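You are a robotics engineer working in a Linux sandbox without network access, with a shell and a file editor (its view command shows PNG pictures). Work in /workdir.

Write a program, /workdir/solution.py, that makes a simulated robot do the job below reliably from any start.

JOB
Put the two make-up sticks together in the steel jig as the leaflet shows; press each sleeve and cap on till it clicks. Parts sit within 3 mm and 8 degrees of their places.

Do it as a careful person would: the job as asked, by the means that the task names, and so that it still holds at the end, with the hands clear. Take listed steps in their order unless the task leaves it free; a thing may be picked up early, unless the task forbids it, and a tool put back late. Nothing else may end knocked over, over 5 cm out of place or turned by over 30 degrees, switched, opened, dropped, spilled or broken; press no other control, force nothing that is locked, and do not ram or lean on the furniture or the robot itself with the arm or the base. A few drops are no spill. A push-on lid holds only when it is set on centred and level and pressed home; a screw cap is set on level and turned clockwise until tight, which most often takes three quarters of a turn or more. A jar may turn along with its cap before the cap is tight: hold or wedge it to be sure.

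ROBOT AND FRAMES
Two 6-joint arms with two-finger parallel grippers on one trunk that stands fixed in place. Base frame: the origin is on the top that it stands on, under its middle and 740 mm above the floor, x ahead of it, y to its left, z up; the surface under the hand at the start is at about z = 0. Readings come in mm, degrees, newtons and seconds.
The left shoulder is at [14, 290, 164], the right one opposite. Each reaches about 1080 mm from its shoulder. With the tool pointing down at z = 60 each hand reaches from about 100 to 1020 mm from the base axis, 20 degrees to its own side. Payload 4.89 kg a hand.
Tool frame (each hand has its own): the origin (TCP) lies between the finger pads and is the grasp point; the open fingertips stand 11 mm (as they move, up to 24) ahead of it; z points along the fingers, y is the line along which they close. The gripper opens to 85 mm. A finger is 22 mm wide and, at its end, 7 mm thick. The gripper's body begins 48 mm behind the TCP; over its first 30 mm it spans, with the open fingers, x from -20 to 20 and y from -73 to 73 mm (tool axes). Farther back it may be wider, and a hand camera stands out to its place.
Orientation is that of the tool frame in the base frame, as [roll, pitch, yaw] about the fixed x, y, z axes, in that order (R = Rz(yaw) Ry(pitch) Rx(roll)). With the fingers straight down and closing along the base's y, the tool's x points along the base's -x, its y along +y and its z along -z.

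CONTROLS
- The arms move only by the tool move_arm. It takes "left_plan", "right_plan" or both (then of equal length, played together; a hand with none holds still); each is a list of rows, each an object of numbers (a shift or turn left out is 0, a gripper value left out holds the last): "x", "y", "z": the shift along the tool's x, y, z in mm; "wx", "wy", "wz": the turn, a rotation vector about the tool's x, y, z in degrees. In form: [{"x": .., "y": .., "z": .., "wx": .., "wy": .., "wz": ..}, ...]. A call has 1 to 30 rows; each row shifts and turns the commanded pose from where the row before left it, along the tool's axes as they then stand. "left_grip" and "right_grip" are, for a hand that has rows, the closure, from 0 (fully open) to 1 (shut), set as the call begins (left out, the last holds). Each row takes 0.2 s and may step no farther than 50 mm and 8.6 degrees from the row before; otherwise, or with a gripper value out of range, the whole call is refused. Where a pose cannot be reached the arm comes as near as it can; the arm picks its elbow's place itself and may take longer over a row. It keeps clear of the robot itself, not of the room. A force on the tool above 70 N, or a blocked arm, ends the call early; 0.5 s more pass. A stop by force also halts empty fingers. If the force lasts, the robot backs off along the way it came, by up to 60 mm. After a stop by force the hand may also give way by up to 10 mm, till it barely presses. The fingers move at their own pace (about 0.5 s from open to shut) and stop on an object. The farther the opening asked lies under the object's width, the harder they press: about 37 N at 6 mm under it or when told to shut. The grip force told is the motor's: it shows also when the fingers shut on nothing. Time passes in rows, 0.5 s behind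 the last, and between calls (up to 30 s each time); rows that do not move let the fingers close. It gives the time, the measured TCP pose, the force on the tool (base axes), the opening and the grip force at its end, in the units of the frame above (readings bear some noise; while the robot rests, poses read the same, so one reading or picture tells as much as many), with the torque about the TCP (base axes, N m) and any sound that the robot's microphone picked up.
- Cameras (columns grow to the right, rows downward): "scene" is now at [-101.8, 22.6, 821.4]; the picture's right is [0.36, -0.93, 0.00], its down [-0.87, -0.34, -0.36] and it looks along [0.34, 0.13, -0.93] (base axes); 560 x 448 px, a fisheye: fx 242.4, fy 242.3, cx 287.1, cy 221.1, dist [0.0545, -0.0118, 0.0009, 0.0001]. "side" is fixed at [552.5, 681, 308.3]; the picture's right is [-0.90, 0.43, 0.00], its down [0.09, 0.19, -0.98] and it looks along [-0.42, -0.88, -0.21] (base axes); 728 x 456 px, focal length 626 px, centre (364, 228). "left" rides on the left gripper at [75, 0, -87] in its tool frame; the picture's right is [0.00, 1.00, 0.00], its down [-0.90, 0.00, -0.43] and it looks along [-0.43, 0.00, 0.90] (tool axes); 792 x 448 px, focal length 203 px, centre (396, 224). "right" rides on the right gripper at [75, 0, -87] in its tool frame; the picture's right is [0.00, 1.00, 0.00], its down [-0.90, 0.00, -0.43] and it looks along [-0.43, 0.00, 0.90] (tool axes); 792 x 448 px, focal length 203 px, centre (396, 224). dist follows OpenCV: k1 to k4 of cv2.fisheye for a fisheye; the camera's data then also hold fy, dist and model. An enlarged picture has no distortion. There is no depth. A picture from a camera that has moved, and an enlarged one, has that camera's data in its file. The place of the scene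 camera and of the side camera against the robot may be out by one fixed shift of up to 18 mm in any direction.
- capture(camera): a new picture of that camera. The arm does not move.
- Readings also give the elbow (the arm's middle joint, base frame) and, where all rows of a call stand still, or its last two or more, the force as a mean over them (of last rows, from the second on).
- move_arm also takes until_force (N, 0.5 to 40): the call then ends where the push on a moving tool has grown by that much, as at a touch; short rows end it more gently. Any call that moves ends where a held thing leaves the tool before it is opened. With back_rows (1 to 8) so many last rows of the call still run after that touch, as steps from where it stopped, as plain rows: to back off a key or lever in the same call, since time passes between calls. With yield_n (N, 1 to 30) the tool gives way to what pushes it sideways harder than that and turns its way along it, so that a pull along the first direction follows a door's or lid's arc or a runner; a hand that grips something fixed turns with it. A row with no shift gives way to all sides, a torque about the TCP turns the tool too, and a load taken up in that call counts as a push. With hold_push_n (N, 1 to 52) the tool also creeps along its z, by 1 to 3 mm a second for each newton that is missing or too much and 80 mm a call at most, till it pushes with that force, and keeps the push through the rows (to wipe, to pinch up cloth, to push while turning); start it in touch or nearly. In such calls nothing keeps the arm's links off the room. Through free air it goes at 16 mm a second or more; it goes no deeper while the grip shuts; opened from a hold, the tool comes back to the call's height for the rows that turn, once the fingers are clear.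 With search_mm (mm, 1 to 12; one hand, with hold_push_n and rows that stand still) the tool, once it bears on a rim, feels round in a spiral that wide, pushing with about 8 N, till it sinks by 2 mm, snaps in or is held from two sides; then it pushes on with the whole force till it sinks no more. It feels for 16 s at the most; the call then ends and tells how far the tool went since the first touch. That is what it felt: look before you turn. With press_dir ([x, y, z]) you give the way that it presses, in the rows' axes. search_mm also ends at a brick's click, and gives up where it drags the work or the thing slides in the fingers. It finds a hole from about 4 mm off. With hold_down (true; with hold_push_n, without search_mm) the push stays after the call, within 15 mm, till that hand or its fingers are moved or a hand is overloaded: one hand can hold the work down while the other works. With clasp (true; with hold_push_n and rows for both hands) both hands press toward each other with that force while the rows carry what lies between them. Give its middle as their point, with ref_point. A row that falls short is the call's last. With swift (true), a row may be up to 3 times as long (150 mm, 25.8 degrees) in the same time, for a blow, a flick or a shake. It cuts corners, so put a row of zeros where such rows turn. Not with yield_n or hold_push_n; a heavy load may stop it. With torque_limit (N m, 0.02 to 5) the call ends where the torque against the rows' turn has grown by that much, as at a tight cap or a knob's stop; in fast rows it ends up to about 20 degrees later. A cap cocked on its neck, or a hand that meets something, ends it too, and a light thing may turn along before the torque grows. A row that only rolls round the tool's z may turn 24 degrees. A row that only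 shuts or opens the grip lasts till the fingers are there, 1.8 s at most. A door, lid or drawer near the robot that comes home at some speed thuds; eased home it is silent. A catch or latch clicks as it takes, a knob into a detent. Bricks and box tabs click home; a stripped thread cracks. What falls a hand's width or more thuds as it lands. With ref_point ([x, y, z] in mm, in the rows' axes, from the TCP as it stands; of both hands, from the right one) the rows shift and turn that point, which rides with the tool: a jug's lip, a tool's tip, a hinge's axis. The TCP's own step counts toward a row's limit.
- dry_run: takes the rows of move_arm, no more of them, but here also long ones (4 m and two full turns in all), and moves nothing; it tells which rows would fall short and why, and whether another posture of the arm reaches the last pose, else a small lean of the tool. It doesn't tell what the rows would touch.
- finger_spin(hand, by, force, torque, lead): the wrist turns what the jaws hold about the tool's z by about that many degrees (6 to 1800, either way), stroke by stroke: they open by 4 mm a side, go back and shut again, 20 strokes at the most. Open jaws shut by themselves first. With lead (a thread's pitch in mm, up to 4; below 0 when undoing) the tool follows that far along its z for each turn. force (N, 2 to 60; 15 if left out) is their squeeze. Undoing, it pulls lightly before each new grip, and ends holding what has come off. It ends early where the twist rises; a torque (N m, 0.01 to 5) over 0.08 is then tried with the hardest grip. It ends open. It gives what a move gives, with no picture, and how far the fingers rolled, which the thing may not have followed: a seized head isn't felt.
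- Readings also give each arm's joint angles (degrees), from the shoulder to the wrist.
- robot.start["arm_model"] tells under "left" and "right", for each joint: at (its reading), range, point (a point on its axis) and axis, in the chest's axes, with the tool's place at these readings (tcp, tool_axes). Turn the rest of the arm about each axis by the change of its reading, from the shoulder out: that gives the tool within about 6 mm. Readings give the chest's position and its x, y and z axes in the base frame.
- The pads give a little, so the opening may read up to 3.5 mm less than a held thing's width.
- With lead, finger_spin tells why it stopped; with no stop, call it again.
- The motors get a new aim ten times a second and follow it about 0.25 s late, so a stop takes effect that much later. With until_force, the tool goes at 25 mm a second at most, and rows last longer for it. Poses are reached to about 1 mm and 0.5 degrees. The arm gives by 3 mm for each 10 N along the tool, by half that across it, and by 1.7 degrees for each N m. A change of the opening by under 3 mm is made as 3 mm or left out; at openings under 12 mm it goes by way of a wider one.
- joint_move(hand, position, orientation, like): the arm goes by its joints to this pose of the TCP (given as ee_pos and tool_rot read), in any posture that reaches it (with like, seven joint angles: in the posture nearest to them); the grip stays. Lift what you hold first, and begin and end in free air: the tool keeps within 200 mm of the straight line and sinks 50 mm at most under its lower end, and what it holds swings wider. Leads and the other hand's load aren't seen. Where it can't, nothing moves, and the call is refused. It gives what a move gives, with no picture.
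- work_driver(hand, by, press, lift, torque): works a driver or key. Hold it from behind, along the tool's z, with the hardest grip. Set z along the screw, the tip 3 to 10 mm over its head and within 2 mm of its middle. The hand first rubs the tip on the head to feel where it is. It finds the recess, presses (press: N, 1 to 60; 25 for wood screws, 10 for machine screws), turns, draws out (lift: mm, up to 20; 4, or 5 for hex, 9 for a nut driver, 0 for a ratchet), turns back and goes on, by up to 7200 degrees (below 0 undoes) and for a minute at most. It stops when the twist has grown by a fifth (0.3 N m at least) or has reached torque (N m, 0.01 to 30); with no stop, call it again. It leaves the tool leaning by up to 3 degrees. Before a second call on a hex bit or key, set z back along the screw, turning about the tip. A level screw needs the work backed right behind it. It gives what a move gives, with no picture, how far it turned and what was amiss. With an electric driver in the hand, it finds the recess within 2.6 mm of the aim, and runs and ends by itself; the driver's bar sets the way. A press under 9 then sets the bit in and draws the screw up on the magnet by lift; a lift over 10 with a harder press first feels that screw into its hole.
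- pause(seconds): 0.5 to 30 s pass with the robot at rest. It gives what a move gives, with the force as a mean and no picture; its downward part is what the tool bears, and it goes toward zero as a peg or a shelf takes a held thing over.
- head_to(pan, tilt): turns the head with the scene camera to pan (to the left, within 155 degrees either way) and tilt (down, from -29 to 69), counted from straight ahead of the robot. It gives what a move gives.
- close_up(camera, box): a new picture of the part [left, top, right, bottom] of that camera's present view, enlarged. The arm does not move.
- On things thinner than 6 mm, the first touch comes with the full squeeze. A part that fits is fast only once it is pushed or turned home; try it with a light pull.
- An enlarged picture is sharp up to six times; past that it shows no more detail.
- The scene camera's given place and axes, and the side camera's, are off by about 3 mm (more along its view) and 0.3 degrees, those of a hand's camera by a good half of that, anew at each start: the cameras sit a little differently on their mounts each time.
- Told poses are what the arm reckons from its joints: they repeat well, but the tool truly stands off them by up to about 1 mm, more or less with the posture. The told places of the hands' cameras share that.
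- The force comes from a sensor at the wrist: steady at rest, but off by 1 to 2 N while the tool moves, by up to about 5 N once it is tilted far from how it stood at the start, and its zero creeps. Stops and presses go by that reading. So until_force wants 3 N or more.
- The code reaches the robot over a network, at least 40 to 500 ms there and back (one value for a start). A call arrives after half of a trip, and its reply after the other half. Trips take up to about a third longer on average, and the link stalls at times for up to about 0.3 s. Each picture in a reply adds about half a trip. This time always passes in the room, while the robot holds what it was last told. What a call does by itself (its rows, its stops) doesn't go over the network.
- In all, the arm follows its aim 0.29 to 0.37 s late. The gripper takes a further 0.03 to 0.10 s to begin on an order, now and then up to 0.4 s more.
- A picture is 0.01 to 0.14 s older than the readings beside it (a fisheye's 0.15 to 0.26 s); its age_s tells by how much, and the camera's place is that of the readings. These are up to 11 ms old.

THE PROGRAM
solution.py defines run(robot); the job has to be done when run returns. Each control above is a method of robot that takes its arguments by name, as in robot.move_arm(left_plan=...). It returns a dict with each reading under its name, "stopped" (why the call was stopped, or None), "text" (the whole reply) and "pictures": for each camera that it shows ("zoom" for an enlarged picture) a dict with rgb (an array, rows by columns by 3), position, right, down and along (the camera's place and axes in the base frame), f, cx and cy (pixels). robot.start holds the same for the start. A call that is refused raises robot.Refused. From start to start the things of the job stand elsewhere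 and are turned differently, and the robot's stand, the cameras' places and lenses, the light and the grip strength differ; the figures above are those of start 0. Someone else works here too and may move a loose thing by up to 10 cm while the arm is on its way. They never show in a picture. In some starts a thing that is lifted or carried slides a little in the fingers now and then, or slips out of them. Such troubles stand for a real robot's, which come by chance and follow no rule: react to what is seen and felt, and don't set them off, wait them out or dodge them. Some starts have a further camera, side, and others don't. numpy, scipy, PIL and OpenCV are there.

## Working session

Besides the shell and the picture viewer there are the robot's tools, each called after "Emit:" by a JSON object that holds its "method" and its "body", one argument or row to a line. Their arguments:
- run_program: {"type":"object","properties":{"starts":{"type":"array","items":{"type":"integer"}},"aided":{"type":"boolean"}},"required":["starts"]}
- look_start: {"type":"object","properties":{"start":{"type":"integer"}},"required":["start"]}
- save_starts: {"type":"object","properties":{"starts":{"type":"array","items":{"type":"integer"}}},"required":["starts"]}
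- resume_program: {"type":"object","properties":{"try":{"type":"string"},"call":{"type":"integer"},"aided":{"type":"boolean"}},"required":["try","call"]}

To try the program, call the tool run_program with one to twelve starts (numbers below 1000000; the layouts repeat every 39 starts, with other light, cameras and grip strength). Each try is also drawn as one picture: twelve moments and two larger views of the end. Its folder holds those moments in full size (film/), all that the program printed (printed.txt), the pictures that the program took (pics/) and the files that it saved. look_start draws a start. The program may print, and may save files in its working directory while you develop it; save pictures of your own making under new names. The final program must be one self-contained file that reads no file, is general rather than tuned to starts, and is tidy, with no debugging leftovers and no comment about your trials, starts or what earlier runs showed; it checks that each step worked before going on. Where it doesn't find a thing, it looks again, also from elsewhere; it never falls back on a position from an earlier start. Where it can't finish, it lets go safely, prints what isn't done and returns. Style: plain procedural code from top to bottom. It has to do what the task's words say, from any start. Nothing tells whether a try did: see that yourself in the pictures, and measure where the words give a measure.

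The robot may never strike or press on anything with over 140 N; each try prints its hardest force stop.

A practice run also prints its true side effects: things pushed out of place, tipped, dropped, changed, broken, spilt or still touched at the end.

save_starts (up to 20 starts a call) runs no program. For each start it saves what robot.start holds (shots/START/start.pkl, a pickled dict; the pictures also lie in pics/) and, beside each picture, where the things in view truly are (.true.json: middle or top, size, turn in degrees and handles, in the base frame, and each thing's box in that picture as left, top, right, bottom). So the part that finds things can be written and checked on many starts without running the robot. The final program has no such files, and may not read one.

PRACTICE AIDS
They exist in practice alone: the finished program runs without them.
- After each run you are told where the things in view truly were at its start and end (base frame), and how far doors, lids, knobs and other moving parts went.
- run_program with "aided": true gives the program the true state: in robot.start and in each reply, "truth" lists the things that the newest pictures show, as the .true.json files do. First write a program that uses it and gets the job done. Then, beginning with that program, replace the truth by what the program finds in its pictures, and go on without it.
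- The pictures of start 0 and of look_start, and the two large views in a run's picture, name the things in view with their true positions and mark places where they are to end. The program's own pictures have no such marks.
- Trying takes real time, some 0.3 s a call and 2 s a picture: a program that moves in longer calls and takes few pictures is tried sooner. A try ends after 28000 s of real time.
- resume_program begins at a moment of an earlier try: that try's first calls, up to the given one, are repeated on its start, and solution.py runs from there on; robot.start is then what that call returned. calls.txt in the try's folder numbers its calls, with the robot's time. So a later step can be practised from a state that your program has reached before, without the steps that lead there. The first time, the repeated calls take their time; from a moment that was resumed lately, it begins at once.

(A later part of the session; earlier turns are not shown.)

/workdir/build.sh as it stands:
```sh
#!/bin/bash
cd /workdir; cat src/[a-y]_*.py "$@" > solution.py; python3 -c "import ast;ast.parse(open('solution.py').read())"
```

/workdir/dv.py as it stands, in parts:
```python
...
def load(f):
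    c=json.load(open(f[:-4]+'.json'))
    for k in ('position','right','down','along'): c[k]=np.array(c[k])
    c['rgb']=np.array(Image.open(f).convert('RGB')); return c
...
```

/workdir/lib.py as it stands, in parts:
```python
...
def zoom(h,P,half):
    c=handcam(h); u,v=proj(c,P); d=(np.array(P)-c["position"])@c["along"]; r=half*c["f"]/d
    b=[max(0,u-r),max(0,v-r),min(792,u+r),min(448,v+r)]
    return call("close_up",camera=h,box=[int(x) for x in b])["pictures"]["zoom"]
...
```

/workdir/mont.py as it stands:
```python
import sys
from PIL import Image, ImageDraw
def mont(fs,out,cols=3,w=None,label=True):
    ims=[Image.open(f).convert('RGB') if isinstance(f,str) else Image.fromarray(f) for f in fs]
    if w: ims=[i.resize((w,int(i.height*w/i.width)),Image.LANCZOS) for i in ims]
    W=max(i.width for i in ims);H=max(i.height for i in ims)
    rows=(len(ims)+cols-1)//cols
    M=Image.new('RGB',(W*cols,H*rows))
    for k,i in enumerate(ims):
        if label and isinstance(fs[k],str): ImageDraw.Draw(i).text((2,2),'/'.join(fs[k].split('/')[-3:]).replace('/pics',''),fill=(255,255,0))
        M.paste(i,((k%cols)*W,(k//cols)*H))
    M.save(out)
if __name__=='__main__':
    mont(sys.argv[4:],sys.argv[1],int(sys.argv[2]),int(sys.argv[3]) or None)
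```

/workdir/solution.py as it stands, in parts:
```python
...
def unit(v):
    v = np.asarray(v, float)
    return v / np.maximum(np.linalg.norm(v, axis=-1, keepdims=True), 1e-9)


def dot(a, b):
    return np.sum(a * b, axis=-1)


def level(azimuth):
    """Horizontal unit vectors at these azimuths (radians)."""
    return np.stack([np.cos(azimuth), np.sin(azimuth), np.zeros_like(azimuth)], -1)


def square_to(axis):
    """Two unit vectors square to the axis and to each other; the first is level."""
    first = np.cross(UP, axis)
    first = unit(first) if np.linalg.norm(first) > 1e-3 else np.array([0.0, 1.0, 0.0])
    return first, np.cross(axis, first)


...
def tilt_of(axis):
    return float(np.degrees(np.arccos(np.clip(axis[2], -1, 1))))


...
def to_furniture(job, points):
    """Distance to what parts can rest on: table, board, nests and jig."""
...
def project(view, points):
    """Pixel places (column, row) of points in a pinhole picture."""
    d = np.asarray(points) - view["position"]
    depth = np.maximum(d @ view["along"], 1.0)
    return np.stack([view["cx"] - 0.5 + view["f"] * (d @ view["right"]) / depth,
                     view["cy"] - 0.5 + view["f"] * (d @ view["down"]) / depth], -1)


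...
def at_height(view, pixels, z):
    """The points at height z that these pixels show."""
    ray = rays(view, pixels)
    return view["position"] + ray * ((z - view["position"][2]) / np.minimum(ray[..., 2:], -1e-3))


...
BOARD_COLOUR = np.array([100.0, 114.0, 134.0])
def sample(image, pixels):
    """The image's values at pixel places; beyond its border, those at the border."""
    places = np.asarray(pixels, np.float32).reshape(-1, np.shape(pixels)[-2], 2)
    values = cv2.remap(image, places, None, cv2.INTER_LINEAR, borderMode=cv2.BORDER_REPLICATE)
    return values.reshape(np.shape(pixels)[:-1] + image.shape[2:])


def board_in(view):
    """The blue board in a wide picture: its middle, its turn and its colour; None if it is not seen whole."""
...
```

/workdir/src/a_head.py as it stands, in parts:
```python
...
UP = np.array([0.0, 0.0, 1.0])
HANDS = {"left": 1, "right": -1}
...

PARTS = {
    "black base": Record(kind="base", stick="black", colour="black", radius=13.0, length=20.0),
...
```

View /workdir/pics/m.png

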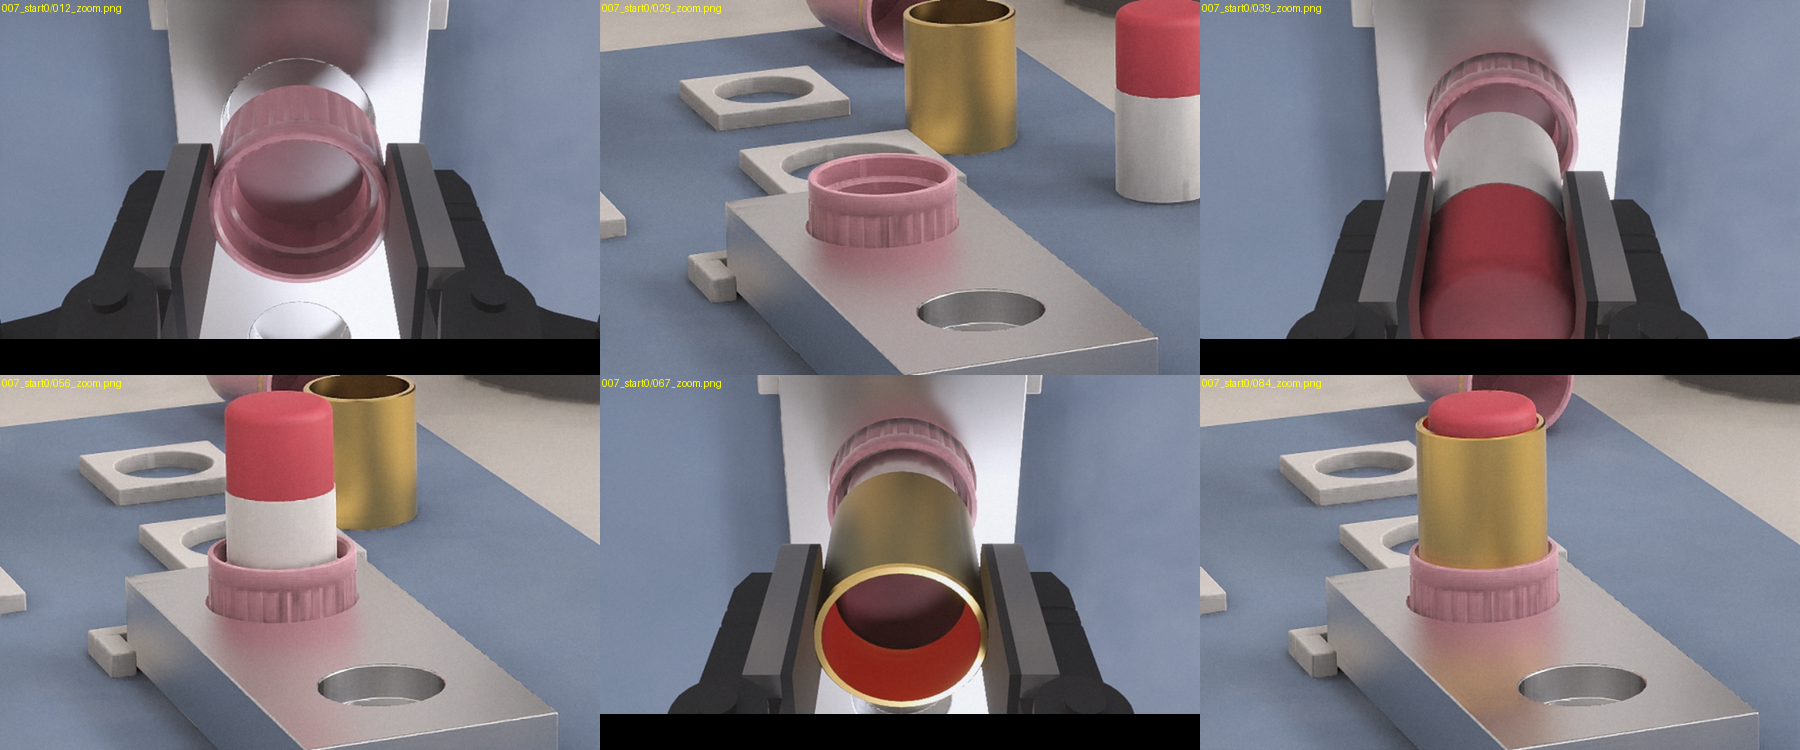

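```bash
cd /workdir
python3 - <<'EOF'
s=open('src/a_head.py').read()
i=s.index("PARTS = {")
s=s[:i]+'''# A part is made of round sections (from, to, radius, colour, rounding below, rounding above), counted from its
# lower end. `bores` are the radii of the openings in its lower and upper end; `band` is the place of a gold ring.
PARTS = {
    "black base": Record(kind="base", stick="black", radius=13.0, length=20.0, bores=(0, 11.0), band=0,
                         sections=[(0, 20, 13.0, "black", 0.8, 0.4)]),
    "pink base": Record(kind="base", stick="pink", radius=16.8, length=20.0, bores=(0, 14.8), band=0,
                        sections=[(0, 20, 16.8, "pink", 0.8, 0.4)]),
    "foundation refill": Record(kind="refill", stick="black", radius=9.0, length=56.0, bores=(0, 0), band=0,
                                sections=[(0, 30, 9.0, None, 1.0, 0), (30, 56, 8.6, "brown", 0, 2.5)]),
    "blush refill": Record(kind="refill", stick="pink", radius=12.3, length=48.0, bores=(0, 0), band=0,
                           sections=[(0, 27, 12.3, None, 1.0, 0), (27, 48, 11.9, "red", 0, 2.5)]),
    "slim sleeve": Record(kind="sleeve", stick="black", radius=10.8, length=43.0, bores=(9.6, 9.6), band=0,
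                          sections=[(0, 43, 10.8, "gold", 0, 0)]),
    "wide sleeve": Record(kind="sleeve", stick="pink", radius=14.4, length=35.0, bores=(13.2, 13.2), band=0,
                          sections=[(0, 35, 14.4, "gold", 0, 0)]),
    "black cap": Record(kind="cap", stick="black", radius=13.0, length=50.0, bores=(11.5, 0), band=4.2,
                        sections=[(0, 50, 13.0, "black", 0, 1.5)]),
    "pink cap": Record(kind="cap", stick="pink", radius=16.8, length=42.0, bores=(15.3, 0), band=4.2,
                       sections=[(0, 42, 16.8, "pink", 0, 1.5)]),
}
'''
open('src/a_head.py','w').write(s)
EOF
cat > src/e_fit.py <<'EOF'


# ---------------------------------------------------------------- fitting a part to a picture

ARC = np.linspace(-1, 1, 13)
SIDE = np.linspace(0, 1, 7)[1:-1]


def ramp(x, low, high):
    return np.clip((x - low) / (high - low), 0, 1)


def study(view, board_colour):
    """Add to a picture how much each pixel looks like each colour of the parts, and its gradients."""
    rgb = cv2.GaussianBlur(view["rgb"].astype(np.float32), (0, 0), 0.8)
    rgb = rgb * (BOARD_COLOUR / board_colour).astype(np.float32) + 4
    r, g, b = np.log(rgb).transpose(2, 0, 1)
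    purple, warm, bright = r - 2 * g + b, r - b, rgb.mean(2)
    colours = {"pink": ramp(purple, 0.08, 0.22) * ramp(purple, 0.72, 0.56) * ramp(warm, 0.45, 0.35),
               "red": ramp(purple, 0.35, 0.6) * ramp(warm, 0.3, 0.45),
               "brown": ramp(warm, 0.2, 0.45) * ramp(purple, -0.12, -0.04) * ramp(purple, 0.4, 0.28),
               "gold": ramp(purple, -0.07, -0.15) * ramp(bright, 30, 45),
               "black": ramp(bright, 105, 75) * ramp(np.abs(purple), 0.16, 0.1) * ramp(warm, 0.25, 0.15)
               * ramp(bright * warm, -21, -13)}
    dx, dy = (cv2.Sobel(np.sqrt(rgb), cv2.CV_32F, *order, scale=2.5) for order in ((1, 0), (0, 1)))
    gradients = np.stack([(dx * dx).mean(2), (dx * dy).mean(2), (dy * dy).mean(2)], -1)
    return dict(view, colours=colours, gradients=gradients, blurred={})


def blurred(view, layer, blur):
    if (layer, blur) not in view["blurred"]:
        image = view["gradients"] if layer == "gradients" else view["colours"][layer]
        view["blurred"][layer, blur] = cv2.GaussianBlur(image, (0, 0), blur)
    return view["blurred"][layer, blur]


def pieces(curves):
    """The middles, outward normals and lengths of the pieces of curves in a picture."""
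    steps = np.diff(curves, axis=-2)
    lengths = np.linalg.norm(steps, axis=-1) + 1e-6
    return curves[..., :-1, :] + steps / 2, steps[..., ::-1] * (1, -1) / lengths[..., None], lengths


def edge_along(view, middles, normals, lengths, blur):
    """How clearly, from 0 to 1, edges of the picture run along each curve."""
    xx, xy, yy = np.moveaxis(sample(blurred(view, "gradients", blur), middles), -1, 0)
    nx, ny = normals[..., 0], normals[..., 1]
    across = np.sqrt(np.maximum(xx * nx * nx + 2 * xy * nx * ny + yy * ny * ny, 0) * max(blur, 1))
    return np.average(across / (across + 5), -1, lengths)


def likeness(view, part, centres, axes, blur, sunk=0.0):
    """How well each pose of the part explains the picture; its lowest `sunk` mm are taken to be hidden."""
    feet = centres - axes * part.length / 2
    eye = view["position"] - feet
    eye_height = dot(eye, axes)
    aside = eye - eye_height[:, None] * axes
    near = unit(aside + 1e-6)
    flank = np.cross(axes, near)
    seen = np.arccos(np.minimum(part.radius / np.linalg.norm(aside + 1e-6, axis=-1), 1))[:, None]
    scale = view["f"] / ((centres - view["position"]) @ view["along"])[:, None, None]
    front, back = ARC * seen, np.pi - ARC * (np.pi - seen)

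    def ring(height, radius, angles):
        round_axis = np.cos(angles)[..., None] * near[:, None] + np.sin(angles)[..., None] * flank[:, None]
        return project(view, (feet + height * axes)[:, None] + radius * round_axis)

    ends_seen = ((eye_height < 0) & (sunk == 0), eye_height > part.length)
    score = 0.0
    for low, high, radius, colour, round_low, round_high in part.sections:
        round_low = round_low * (low >= sunk)
        upper = ring(high - round_high, radius - round_high,
                     np.where(ends_seen[1][:, None] & (high == part.length), back, front))
        lower = ring(max(low, sunk) + round_low, radius - round_low,
                     np.where(ends_seen[0][:, None] & (low == 0), back, front))[:, ::-1]
        down = upper[:, -1:] + SIDE[:, None] * (lower[:, :1] - upper[:, -1:])
        up = lower[:, -1:] + SIDE[:, None] * (upper[:, :1] - lower[:, -1:])
        middles, normals, lengths = pieces(np.concatenate([upper, down, lower, up, upper[:, :1]], 1))
        rounding = np.interp(np.arange(36) + 0.5, [12, 18, 30, 36], [round_high, round_low, round_low, round_high])
        middles = middles + rounding[:, None] * scale * normals
        score = score + edge_along(view, middles, normals, lengths, blur) / len(part.sections)
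        if colour:
            image, reach = blurred(view, colour, blur), (1 + blur) * normals
            contrast = sample(image, middles - reach) - sample(image, middles + reach)
            heart = middles.mean(1, keepdims=True)
            inner = np.concatenate([heart + t * (middles[:, ::3] - heart) for t in (0.3, 0.65)], 1)
            score = score + np.average(contrast, -1, lengths) + 0.5 * sample(image, inner).mean(1)
    if any(part.bores):
        for end, height in enumerate((0, part.length)):
            facing = ends_seen[end] * ramp(np.abs(eye_height - height) / np.linalg.norm(eye, axis=-1), 0.1, 0.4)
            if facing.any():
                hole = edge_along(view, *pieces(ring(height, max(part.bores), np.pi * ARC + 0 * seen)), blur) - 0.3
                crease = edge_along(view, *pieces(ring(height, part.radius, front)), blur) - 0.3
                score = score + facing * (0.25 * hole + 0.15 * crease if part.bores[end] else -0.25 * hole)
    if part.band > sunk:
        score = score + 0.4 * sample(blurred(view, "gold", blur), ring(part.band, part.radius, 0.8 * front)).mean(1)
    return score


def height_over_support(job, part, centres, axes):
    """How far the part would float above the furniture in each pose; below zero where it would sink in."""
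    down = unit(axes * axes[:, 2:] - UP + 1e-4 * np.cross(axes, [1.0, 0.3, 0.0]))
    aside = np.cross(axes, down)
    along = np.array([-1, -1, -1, -1, -0.5, 0, 0.5, 1, 1, 1, 1])[:, None] * part.length / 2
    angles = np.array([0, 1, 2, 3, 0, 0, 0, 0, 1, 2, 3])[:, None] * np.pi / 2
    skin = along * axes[:, None] + part.radius * (np.cos(angles) * down[:, None] + np.sin(angles) * aside[:, None])
    return to_furniture(job, centres[:, None] + skin).min(1)


def climb(score, states, spread, rounds=14, brood=20):
    """Improve each state (a row of numbers) by trying random changes of shrinking size; gives scores too."""
    dice = np.random.default_rng(0)
    rows = np.arange(len(states))
    for shrink in np.geomspace(1, 0.12, rounds):
        changes = dice.normal(size=(len(states), brood, states.shape[1])) * spread * shrink
        changes[:, 0] = 0
        tried = states[:, None] + changes * dice.choice([0.4, 1.0], (len(states), brood, 1))
        scores = score(tried.reshape(-1, states.shape[1])).reshape(len(states), brood)
        states = tried[rows, scores.argmax(1)]
    return states, scores.max(1)
EOF
cat > src/f_find.py <<'EOF'


# ---------------------------------------------------------------- finding the loose parts


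def pixels_per_mm(view, point):
    return view["f"] / ((point - view["position"]) @ view["along"])


def resting_fit(job, view, name, spots):
    """The best poses of a part resting near these pixels, as a list of (score, centre, axis), the best first."""
    part, dice = PARTS[name], np.random.default_rng(0)
    scale = pixels_per_mm(view, at_height(view, spots[0], 20.0))

    def score(states, blur):
        centres, axes = states[:, :3], unit(states[:, 3:])
        floating = height_over_support(job, part, centres, axes)
        askew = ramp(np.minimum(np.abs(axes[:, 2]), np.hypot(axes[:, 0], axes[:, 1])), 0.02, 0.15)
        return likeness(view, part, centres, axes, blur) - 0.04 * askew - 0.004 * np.minimum(floating ** 2, 100)

    found = []
    for spot in spots:
        axes = level(dice.uniform(0, 2 * np.pi, 600))
        axes[:, 2] = np.repeat([99, -99, 0, 0, 0, 1.5], 100)
        axes = unit(axes)
        low, high = part.sections[-1][:2]
        offsets = axes * ((low + high - part.length) / 2 + dice.normal(0, (high - low) / 6, (600, 1)))
        heights = np.abs(axes[:, 2:]) * part.length / 2 + np.hypot(axes[:, :1], axes[:, 1:2]) * part.radius + 5
        centres = at_height(view, spot, heights + offsets[:, 2:]) - offsets + dice.normal(0, 3, (600, 3)) * (1, 1, 0)
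        centres[:, 2] -= height_over_support(job, part, centres, axes)
        states = np.c_[centres, axes]
        first = score(states, round(2.0 * scale, 1)).reshape(6, 100)
        states = states[first.argmax(1) + np.arange(0, 600, 100)]
        flipped = states[2:5] * (1, 1, 1, -1, -1, -1)
        found.append(np.r_[states, flipped])
    states = np.concatenate(found)
    for blur, size in ((1.5, 2.5), (0.5, 0.8)):
        blur = round(max(blur * scale, 0.7), 1)
        states, scores = climb(lambda s: score(s, blur), states, size * np.array([1, 1, 1, 0.05, 0.05, 0.05]))
        states = states[scores > scores.max() - 0.5]
    scores = score(states, blur)
    return [(scores[i], states[i, :3], unit(states[i, 3:])) for i in np.argsort(-scores)]
EOF
./build.sh; cat > tv.py <<'EOF'
from solution import *
import dv,glob,json,time
from mont import mont
def shortname(n):
    for k in PARTS:
        a,b=k.split()
        if a in n and b in n: return k
def draw(img,view,name,c,a,col=(0,255,0)):
    part=PARTS[name]; u,v=square_to(a); t=np.linspace(0,2*np.pi,40)[:,None]
    for low,high,r,*_ in part.sections:
        for h,cc in ((low,col),(high,(255,255,0) if high==part.length else col)):
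            P=project(view,c+a*(h-part.length/2)+r*(np.cos(t)*u+np.sin(t)*v))
            cv2.polylines(img,[np.round(P*16).astype('i4')],False,cc,1,cv2.LINE_AA,4)
def dataset(d):
    L=json.load(open(d+'/log.json')); T={shortname(k) or k:t for k,t in L['T'].items()}
    B={h:board_in(dv.load(glob.glob(d+f'/pics/00[1-9]_{h}.png')[0])) for h in HANDS}
    job=Record(board=np.array(T['blue work board']['centre'][:2],float),board_axes=np.eye(2),poses={},shoulder={h:np.array([60.,420*s,164]) for h,s in HANDS.items()})
    return L['log'],T,B,job,sorted(glob.glob(d+'/pics/*zoom.png'))
EOF
cat > t4.py <<'EOF'
from tv import *
ims=[]
for s in (4,12,21,36):
    log,T,B,job,files=dataset(f'runs/010_start{s}')
    for e,f in zip(log,files):
        if e[0]=='survey': continue
        n=shortname(e[0]); v=study(dv.load(f),B[e[2]][2]); c=np.array(T[n]['centre'])
        t=time.time(); part=PARTS[n]
        col=blurred(v,part.sections[-1][3],15.0); yy,xx=np.mgrid[:448,:792]; uv=project(v,c)
        spot=np.unravel_index(np.argmax(col*np.exp(-((xx-uv[0])**2+(yy-uv[1])**2)/2/200**2)),col.shape)[::-1]
        r=resting_fit(job,v,n,[np.array(spot,float)]); sc,cc,a=r[0]
        alt=next((x for x in r if abs(x[2]@a if part.kind=='sleeve' else 1)<0.9 or (part.kind!='sleeve' and x[2]@a<0.9)),(0,))[0]
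        print(s,f'{n:18s} {sc:.2f} alt {alt:.2f} err',(cc-c).round(1),'tilt',round(tilt_of(a)),T[n]['tilt'],f'{time.time()-t:.1f}s')
        img=v['rgb'].copy(); draw(img,v,n,cc,a); ims.append(img[60:380,236:556])
mont(ims,'pics/m.png',8,240)
EOF
python3 t4.py
```

```text
4 black base         2.18 alt 1.94 err [ 1.8 -2.8  3.8] tilt 27 0 0.2s
4 slim sleeve        1.87 alt 1.45 err [0.8 0.8 1.6] tilt 91 90 0.2s
4 black cap          2.09 alt 1.75 err [0.9 0.8 1.5] tilt 101 100 0.2s
4 wide sleeve        1.89 alt 1.62 err [-6.2  2.3  4.2] tilt 30 0 0.2s
4 foundation refill  2.02 alt 0.00 err [-0.5  0.   0.8] tilt 2 0 0.2s
4 pink base          2.17 alt 1.93 err [-0.6  0.6  2.5] tilt 2 0 0.2s
4 blush refill       2.08 alt 1.62 err [0.4 0.8 0.9] tilt 1 0 0.1s
4 pink cap           2.26 alt 1.92 err [ 0.2 -0.3  0.9] tilt 91 90 0.2s
12 black base         2.23 alt 1.95 err [ 0.4  2.2 -0.7] tilt 20 42 0.2s
12 foundation refill  2.05 alt 0.00 err [ 0.6 -1.2  1.3] tilt 2 0 0.2s
12 slim sleeve        1.99 alt 1.54 err [ 0.9 -0.2  2.1] tilt 91 90 0.2s
12 black cap          2.09 alt 1.64 err [0.5 0.1 0.6] tilt 89 90 0.2s
12 wide sleeve        1.90 alt 1.68 err [-5.2 -1.   4. ] tilt 28 0 0.2s
12 pink cap           2.22 alt 1.97 err [0.6 0.4 3.6] tilt 88 90 0.2s
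12 blush refill       1.93 alt 0.00 err [-0.  -0.4  0.8] tilt 94 91 0.2s
12 pink base          2.03 alt 1.79 err [1.  1.8 3.2] tilt 1 0 0.2s
21 black cap          1.95 alt 1.61 err [ 0.9  3.  -1.9] tilt 90 90 0.2s
21 black base         2.00 alt 1.62 err [0.7 3.5 2.9] tilt 22 0 0.2s
21 foundation refill  1.95 alt 1.62 err [ 2.   2.2 -0. ] tilt 88 90 0.2s
21 slim sleeve        1.98 alt 1.54 err [-1.1 -0.2 -1.6] tilt 90 90 0.2s
21 pink cap           2.31 alt 2.04 err [1.6 2.2 1.1] tilt 88 90 0.2s
21 wide sleeve        1.93 alt 1.67 err [ 5.4 -4.   3. ] tilt 30 0 0.2s
21 pink base          2.18 alt 1.91 err [-0.3 -0.6  1.6] tilt 1 0 0.2s
21 blush refill       2.07 alt 1.63 err [-0.   1.9  0.2] tilt 1 0 0.2s
36 foundation refill  2.04 alt 1.69 err [ 1.3  2.1 -0.4] tilt 1 0 0.2s
36 black base         1.93 alt 1.82 err [ 1.7  0.4 -3.1] tilt 23 24 0.2s
36 black cap          2.07 alt 1.73 err [-0.7  1.6 -1. ] tilt 90 90 0.2s
36 slim sleeve        1.99 alt 1.50 err [ 1.4 -2.7 -2.5] tilt 90 90 0.2s
36 pink base          2.13 alt 1.89 err [-3.1  0.7  3.6] tilt 4 0 0.2s
36 pink cap           2.28 alt 2.03 err [-0.9  2.2  2.7] tilt 87 90 0.2s
36 blush refill       1.90 alt 1.41 err [-1.3 -0.4  1. ] tilt 93 90 0.2s
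```

View /workdir/pics/m.png

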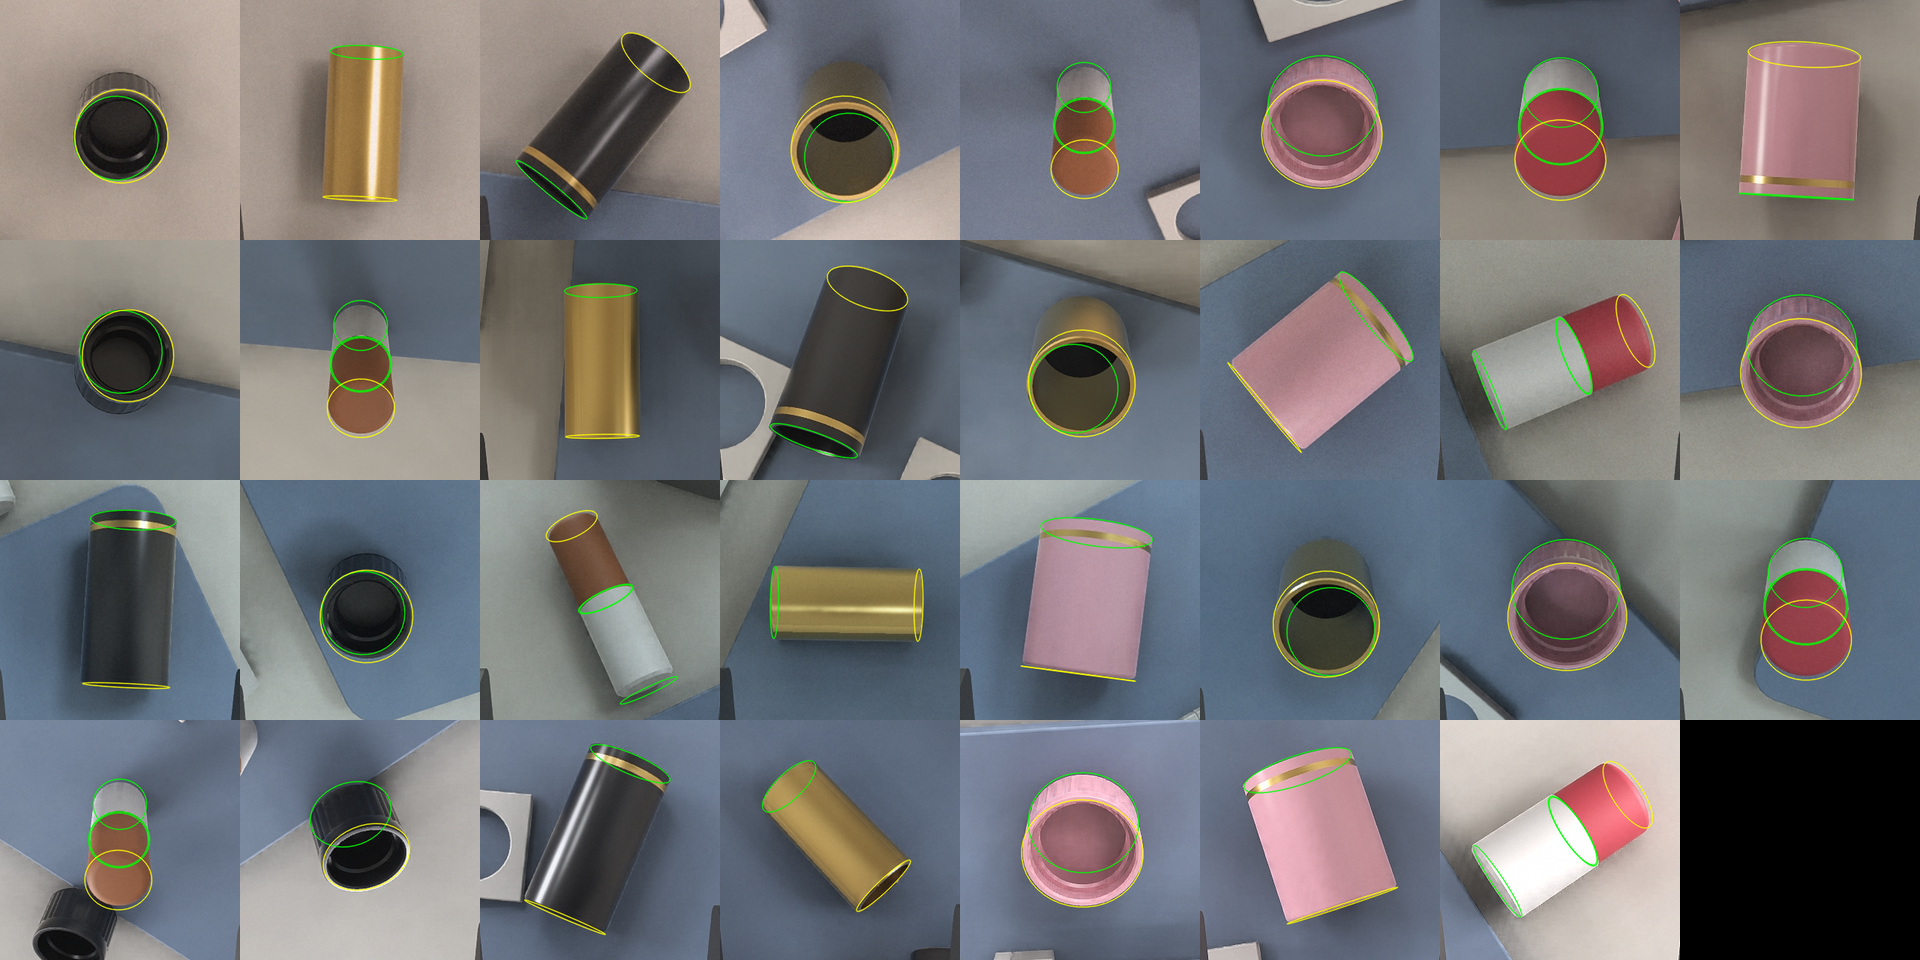

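```bash
cd /workdir; python3 - <<'EOF'
s=open('src/e_fit.py').read()
s=s.replace('''    """How clearly, from 0 to 1, edges of the picture run along each curve."""''','''    """The length of each curve that runs along edges of the picture, less a share of the length that does not."""''')
s=s.replace("return np.average(across / (across + 5), -1, lengths)","return dot(across / (across + 4) - 0.3, lengths)")
a=s.index("    score = 0.0\n    for low"); b=s.index("def height_over_support")
s=s[:a]+'''    outline = inside = 0.0
    for low, high, radius, colour, round_low, round_high in part.sections:
        round_low = round_low * (low >= sunk)
        upper = ring(high - round_high, radius - round_high,
                     np.where(ends_seen[1][:, None] & (high == part.length), back, front))
        lower = ring(max(low, sunk) + round_low, radius - round_low,
                     np.where(ends_seen[0][:, None] & (low == 0), back, front))[:, ::-1]
        down = upper[:, -1:] + SIDE[:, None] * (lower[:, :1] - upper[:, -1:])
        up = lower[:, -1:] + SIDE[:, None] * (upper[:, :1] - lower[:, -1:])
        middles, normals, lengths = pieces(np.concatenate([upper, down, lower, up, upper[:, :1]], 1))
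        rounding = np.interp(np.arange(36) + 0.5, [12, 18, 30, 36], [round_high, round_low, round_low, round_high])
        middles = middles + rounding[:, None] * scale[:, None, None] * normals
        lengths[:, np.r_[12:18, 30:36]] *= seen > 0
        outline = outline + edge_along(view, middles, normals, lengths, blur)
        if colour:
            image, reach = blurred(view, colour, blur), (1 + blur) * normals
            outline = outline + dot(sample(image, middles - reach) - sample(image, middles + reach) - 0.2, lengths)
            heart = middles.mean(1, keepdims=True)
            inner = np.concatenate([heart + t * (middles[:, ::3] - heart) for t in (0.3, 0.65)], 1)
            inside = 0.6 * (sample(image, inner).mean(1) - 0.5)
    if any(part.bores):
        for end, height in enumerate((0, part.length)):
            facing = ends_seen[end] * ramp(np.abs(eye_height - height) / np.linalg.norm(eye, axis=-1), 0.1, 0.4)
            if facing.any():
                hole = edge_along(view, *pieces(ring(height, max(part.bores), np.pi * WHOLE + 0 * seen)), blur)
                crease = edge_along(view, *pieces(ring(height, part.radius, front)), blur)
                outline = outline + 0.7 * facing * (hole + crease if part.bores[end] else -hole)
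    if part.band > sunk:
        inside = inside + 0.6 * sample(blurred(view, "gold", blur), ring(part.band, part.radius, 0.8 * front)).mean(1)
    return outline / scale / 100 + inside


def misfit_with_support(job, part, centres, axes):
    """How far the part floats over the furniture in each pose, and how unevenly it is borne on its two sides."""
    lean = unit(axes * (1, 1, 0) + (1e-6, 0, 0))
    down = axes[:, 2:] * lean - dot(axes, lean)[:, None] * UP
    spots = np.r_[[(end, t) for end in (-1, 1) for t in np.linspace(-1, 1, 7)], [(t, 1) for t in np.linspace(-0.75, 0.75, 7)]]
    skin = spots[:, :1] * part.length / 2 * axes[:, None] + spots[:, 1:] * part.radius * down[:, None]
    gaps = to_furniture(job, centres[:, None] + skin)
    ahead = dot(skin, lean[:, None])
    sides = [np.where(side * ahead > 2, gaps, 99).min(1) for side in (-1, 1)]
    return gaps.min(1), np.abs(sides[0] - sides[1])


'''+s[s.index("def climb"):]
s=s.replace('''["along"])[:, None, None]''','''["along"])''')
s=s.replace("SIDE = np","WHOLE = np.linspace(-1, 1, 25)\nSIDE = np")
open('src/e_fit.py','w').write(s)
s=open('src/f_find.py').read()
s=s.replace("floating = height_over_support(job, part, centres, axes)","floating, uneven = misfit_with_support(job, part, centres, axes)")
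s=s.replace("return likeness(view, part, centres, axes, blur) - 0.04 * askew - 0.004 * np.minimum(floating ** 2, 100)","return (likeness(view, part, centres, axes, blur) - 0.004 * np.minimum(floating ** 2, 100)\n                - askew * (0.05 + 0.05 * np.minimum(uneven, 6)))")
s=s.replace("height_over_support(job, part, centres, axes)","misfit_with_support(job, part, centres, axes)[0]")
open('src/f_find.py','w').write(s)
EOF
./build.sh; python3 t4.py
```

```text
4 black base         1.36 alt 1.09 err [ 0.8 -0.7  0.6] tilt 1 0 0.2s
4 slim sleeve        1.51 alt 0.00 err [0.8 0.8 1.7] tilt 91 90 0.2s
4 black cap          1.90 alt 1.47 err [-0.7  1.5 -2.5] tilt 90 100 0.2s
4 wide sleeve        1.33 alt 1.16 err [-0.3 -0.6  0.6] tilt 1 0 0.2s
4 foundation refill  1.33 alt 0.00 err [-0.4  0.3  0. ] tilt 2 0 0.2s
4 pink base          1.92 alt 0.00 err [-0.4  0.5  2. ] tilt 1 0 0.2s
4 blush refill       1.67 alt 0.00 err [0.3 0.8 0.9] tilt 1 0 0.2s
4 pink cap           2.24 alt 0.00 err [ 0.2 -0.3  1. ] tilt 91 90 0.2s
12 black base         1.44 alt 1.20 err [1.3 1.8 0.2] tilt 29 42 0.2s
12 foundation refill  1.39 alt 0.00 err [ 0.5 -0.8  0.7] tilt 2 0 0.2s
12 slim sleeve        1.65 alt 0.00 err [ 0.8 -0.3  1.7] tilt 91 90 0.2s
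12 black cap          2.00 alt 0.00 err [0.5 0.  0.8] tilt 89 90 0.2s
12 wide sleeve        1.41 alt 1.12 err [ 1.2 -0.2  0.8] tilt 178 0 0.2s
12 pink cap           2.18 alt 1.78 err [ 0.7 -0.3  3.6] tilt 91 90 0.2s
12 blush refill       1.55 alt 0.00 err [-0.2 -0.3  1. ] tilt 93 91 0.2s
12 pink base          1.78 alt 0.00 err [1.  1.6 2.7] tilt 1 0 0.2s
21 black cap          1.80 alt 0.00 err [ 0.8  3.  -2.2] tilt 90 90 0.2s
21 black base         1.31 alt 0.99 err [-0.2  1.9 -0.5] tilt 1 0 0.2s
21 foundation refill  1.48 alt 0.98 err [ 2.   2.3 -0.3] tilt 89 90 0.2s
21 slim sleeve        1.64 alt 0.00 err [-1.  -0.4 -2.1] tilt 90 90 0.2s
21 pink cap           2.30 alt 1.89 err [1.6 2.2 1.1] tilt 88 90 0.2s
21 wide sleeve        1.38 alt 1.16 err [ 1.8  1.4 -0.4] tilt 1 0 0.2s
21 pink base          1.95 alt 0.00 err [-0.2 -0.7  1.9] tilt 1 0 0.2s
21 blush refill       1.66 alt 0.00 err [-0.3  1.8  1. ] tilt 1 0 0.2s
36 foundation refill  1.37 alt 0.97 err [ 1.2  2.2 -0.2] tilt 0 0 0.2s
36 black base         1.33 alt 1.17 err [ 2.3 -0.2 -1.3] tilt 22 24 0.2s
36 black cap          1.97 alt 1.48 err [-0.7  1.5 -0.8] tilt 89 90 0.2s
36 slim sleeve        1.66 alt 0.00 err [ 1.4 -2.7 -2.3] tilt 91 90 0.2s
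36 pink base          1.87 alt 0.00 err [-3.3  0.7  4. ] tilt 2 0 0.2s
36 pink cap           2.25 alt 1.88 err [-0.9  2.2  2.6] tilt 88 90 0.2s
36 blush refill       1.55 alt 0.00 err [-1.3 -0.3  1.3] tilt 93 90 0.2s
```

```bash
cd /workdir; python3 - <<'EOF'
s=open('src/f_find.py').read()
s=s.replace("np.hypot(axes[:, 0], axes[:, 1])), 0.02, 0.15)","np.hypot(axes[:, 0], axes[:, 1])), 0.05, 0.35)")
s=s.replace("askew * (0.05 + 0.05 * np.minimum(uneven, 6))","askew * 0.06 * np.clip(uneven - 1, 0, 5)")
open('src/f_find.py','w').write(s)
EOF
./build.sh; cat > t5.py <<'EOF'
from tv import *
import copy
from scipy.optimize import minimize
R={}
for d in ['010_start4','010_start12','010_start21','010_start36']:
    log,T,B,job,files=dataset('runs/'+d)
    for e,f in zip(log,files):
        if e[0]=='survey': continue
        n=shortname(e[0]); v=study(dv.load(f),B[e[2]][2]); c=np.array(T[n]['centre']); part=PARTS[n]
        col=blurred(v,part.sections[-1][3],15.0); yy,xx=np.mgrid[:448,:792]; uv=project(v,c)
        spot=np.unravel_index(np.argmax(col*np.exp(-((xx-uv[0])**2+(yy-uv[1])**2)/2/200**2)),col.shape)[::-1]
        sc,cc,a=resting_fit(job,v,n,[np.array(spot,float)])[0]
        if T[n]['tilt'] not in (0,90,91): print(d,n,tilt_of(a),T[n]['tilt']); continue
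        ray=cc-v['position']; cc=cc+ray*(c[2]-cc[2])/ray[2]
        if a[2]<-0.9: a=-a
        def mk(x):
            p=copy.deepcopy(part); p.radius+=x[5]; p.length+=x[6]; p.bores=tuple(b+x[7] if b else 0 for b in p.bores)
            S=[list(s) for s in p.sections]; S[0][2]+=x[5]; S[-1][1]=p.length; S[0][4]=max(S[0][4]+x[8],0); S[-1][5]=max(S[-1][5]+x[9],0)
            if len(S)>1: S[1][2]+=x[7]; S[0][1]+=x[10]; S[1][0]+=x[10]
            elif p.band: p.band+=x[10]
            p.sections=S; return p
        def f(x):
            ax=UP if T[n]['tilt']==0 else unit(a*(1,1,0)+x[2]*0.05*np.cross(UP,a)+UP*(-0.017 if T[n]['tilt']==91 else 0))
            return -likeness(v,mk(x),(cc+[x[0],x[1],0])[None],ax[None],bl)[0]
        x=np.zeros(11)
        for bl in (2.0,0.8):
            x=climb(lambda X:np.array([-f(x) for x in X]),x[None],np.full(11,0.25 if bl>1 else 0.12),rounds=50,brood=14)[0][0]
        p=mk(x); print(f'{n:18s}',d[9:],T[n]['tilt'],f'r {p.radius:.2f} L {p.length:.1f} bore {max(p.bores):.2f} band {p.band:.1f}',np.round([s[:3]+s[4:] for s in p.sections],1).tolist(),round(-f(x),2))
EOF
python3 t5.py | sort
```

```text
010_start12 black base 29.153645544017916 42
010_start36 black base 23.87440030695944 24
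010_start4 black cap 100.98567529779449 100
black base         21 0 r 12.90 L 19.7 bore 11.27 band 0.0 [[0.0, 19.7, 12.9, 0.1, 0.0]] 1.23
black base         4 0 r 13.30 L 19.6 bore 11.46 band 0.0 [[0.0, 19.6, 13.3, 0.0, 0.0]] 1.4
black cap          12 90 r 12.79 L 51.1 bore 11.54 band 4.5 [[0.0, 51.1, 12.8, 0.0, 0.1]] 2.3
black cap          21 90 r 12.22 L 49.8 bore 11.11 band 3.8 [[0.0, 49.8, 12.2, 0.5, 0.0]] 2.07
black cap          36 90 r 12.67 L 49.9 bore 11.09 band 3.8 [[0.0, 49.9, 12.7, 0.4, 0.5]] 2.24
blush refill       12 91 r 12.67 L 47.7 bore 0.00 band 0.0 [[0.0, 28.6, 12.7, 0.0, 0.0], [28.6, 47.7, 12.1, 0.0, 0.3]] 1.85
blush refill       21 0 r 12.18 L 46.6 bore 0.00 band 0.0 [[0.0, 27.9, 12.2, 0.6, 0.0], [27.9, 46.6, 12.0, 0.0, 0.4]] 1.84
blush refill       36 90 r 12.76 L 47.7 bore 0.00 band 0.0 [[0.0, 28.8, 12.8, 0.4, 0.0], [28.8, 47.7, 12.2, 0.0, 0.0]] 1.84
blush refill       4 0 r 12.23 L 46.8 bore 0.00 band 0.0 [[0.0, 27.9, 12.2, 0.0, 0.0], [27.9, 46.8, 12.0, 0.0, 0.4]] 1.88
foundation refill  12 0 r 8.60 L 56.9 bore 0.00 band 0.0 [[0.0, 30.1, 8.6, 0.4, 0.0], [30.1, 56.9, 8.5, 0.0, 0.0]] 1.63
foundation refill  21 90 r 8.81 L 56.1 bore 0.00 band 0.0 [[0.0, 30.0, 8.8, 0.9, 0.0], [30.0, 56.1, 8.3, 0.0, 0.1]] 1.66
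foundation refill  36 0 r 8.37 L 56.0 bore 0.00 band 0.0 [[0.0, 29.5, 8.4, 0.5, 0.0], [29.5, 56.0, 8.2, 0.0, 0.0]] 1.49
foundation refill  4 0 r 8.63 L 56.1 bore 0.00 band 0.0 [[0.0, 29.5, 8.6, 0.8, 0.0], [29.5, 56.1, 8.4, 0.0, 0.0]] 1.54
pink base          12 0 r 17.28 L 19.8 bore 15.20 band 0.0 [[0.0, 19.8, 17.3, 0.4, 0.0]] 1.86
pink base          21 0 r 17.05 L 19.6 bore 15.40 band 0.0 [[0.0, 19.6, 17.1, 0.0, 0.0]] 1.97
pink base          36 0 r 17.25 L 20.9 bore 15.04 band 0.0 [[0.0, 20.9, 17.2, 0.3, 0.0]] 1.93
pink base          4 0 r 17.17 L 19.6 bore 15.04 band 0.0 [[0.0, 19.6, 17.2, 0.2, 0.0]] 1.99
pink cap           12 90 r 17.31 L 42.8 bore 15.32 band 4.5 [[0.0, 42.8, 17.3, 0.0, 0.0]] 2.39
pink cap           21 90 r 16.98 L 42.1 bore 15.38 band 4.3 [[0.0, 42.1, 17.0, 0.1, 0.0]] 2.46
pink cap           36 90 r 17.37 L 43.0 bore 14.70 band 4.3 [[0.0, 43.0, 17.4, 0.0, 0.2]] 2.46
pink cap           4 90 r 16.81 L 42.1 bore 15.21 band 4.2 [[0.0, 42.1, 16.8, 0.0, 0.7]] 2.38
slim sleeve        12 90 r 10.89 L 43.9 bore 9.27 band 0.0 [[0.0, 43.9, 10.9, 0.0, 0.0]] 1.76
slim sleeve        21 90 r 10.44 L 42.6 bore 9.38 band 0.0 [[0.0, 42.6, 10.4, 0.0, 0.0]] 1.68
slim sleeve        36 90 r 10.42 L 42.4 bore 9.27 band 0.0 [[0.0, 42.4, 10.4, 0.0, 0.0]] 1.71
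slim sleeve        4 90 r 10.98 L 43.7 bore 9.10 band 0.0 [[0.0, 43.7, 11.0, 0.0, 0.0]] 1.59
wide sleeve        12 0 r 14.88 L 35.1 bore 13.49 band 0.0 [[0.0, 35.1, 14.9, 0.0, 0.0]] 1.41
wide sleeve        21 0 r 14.50 L 34.1 bore 13.14 band 0.0 [[0.0, 34.1, 14.5, 0.0, 0.0]] 1.33
wide sleeve        4 0 r 14.86 L 35.0 bore 13.37 band 0.0 [[0.0, 35.0, 14.9, 0.0, 0.0]] 1.31
```

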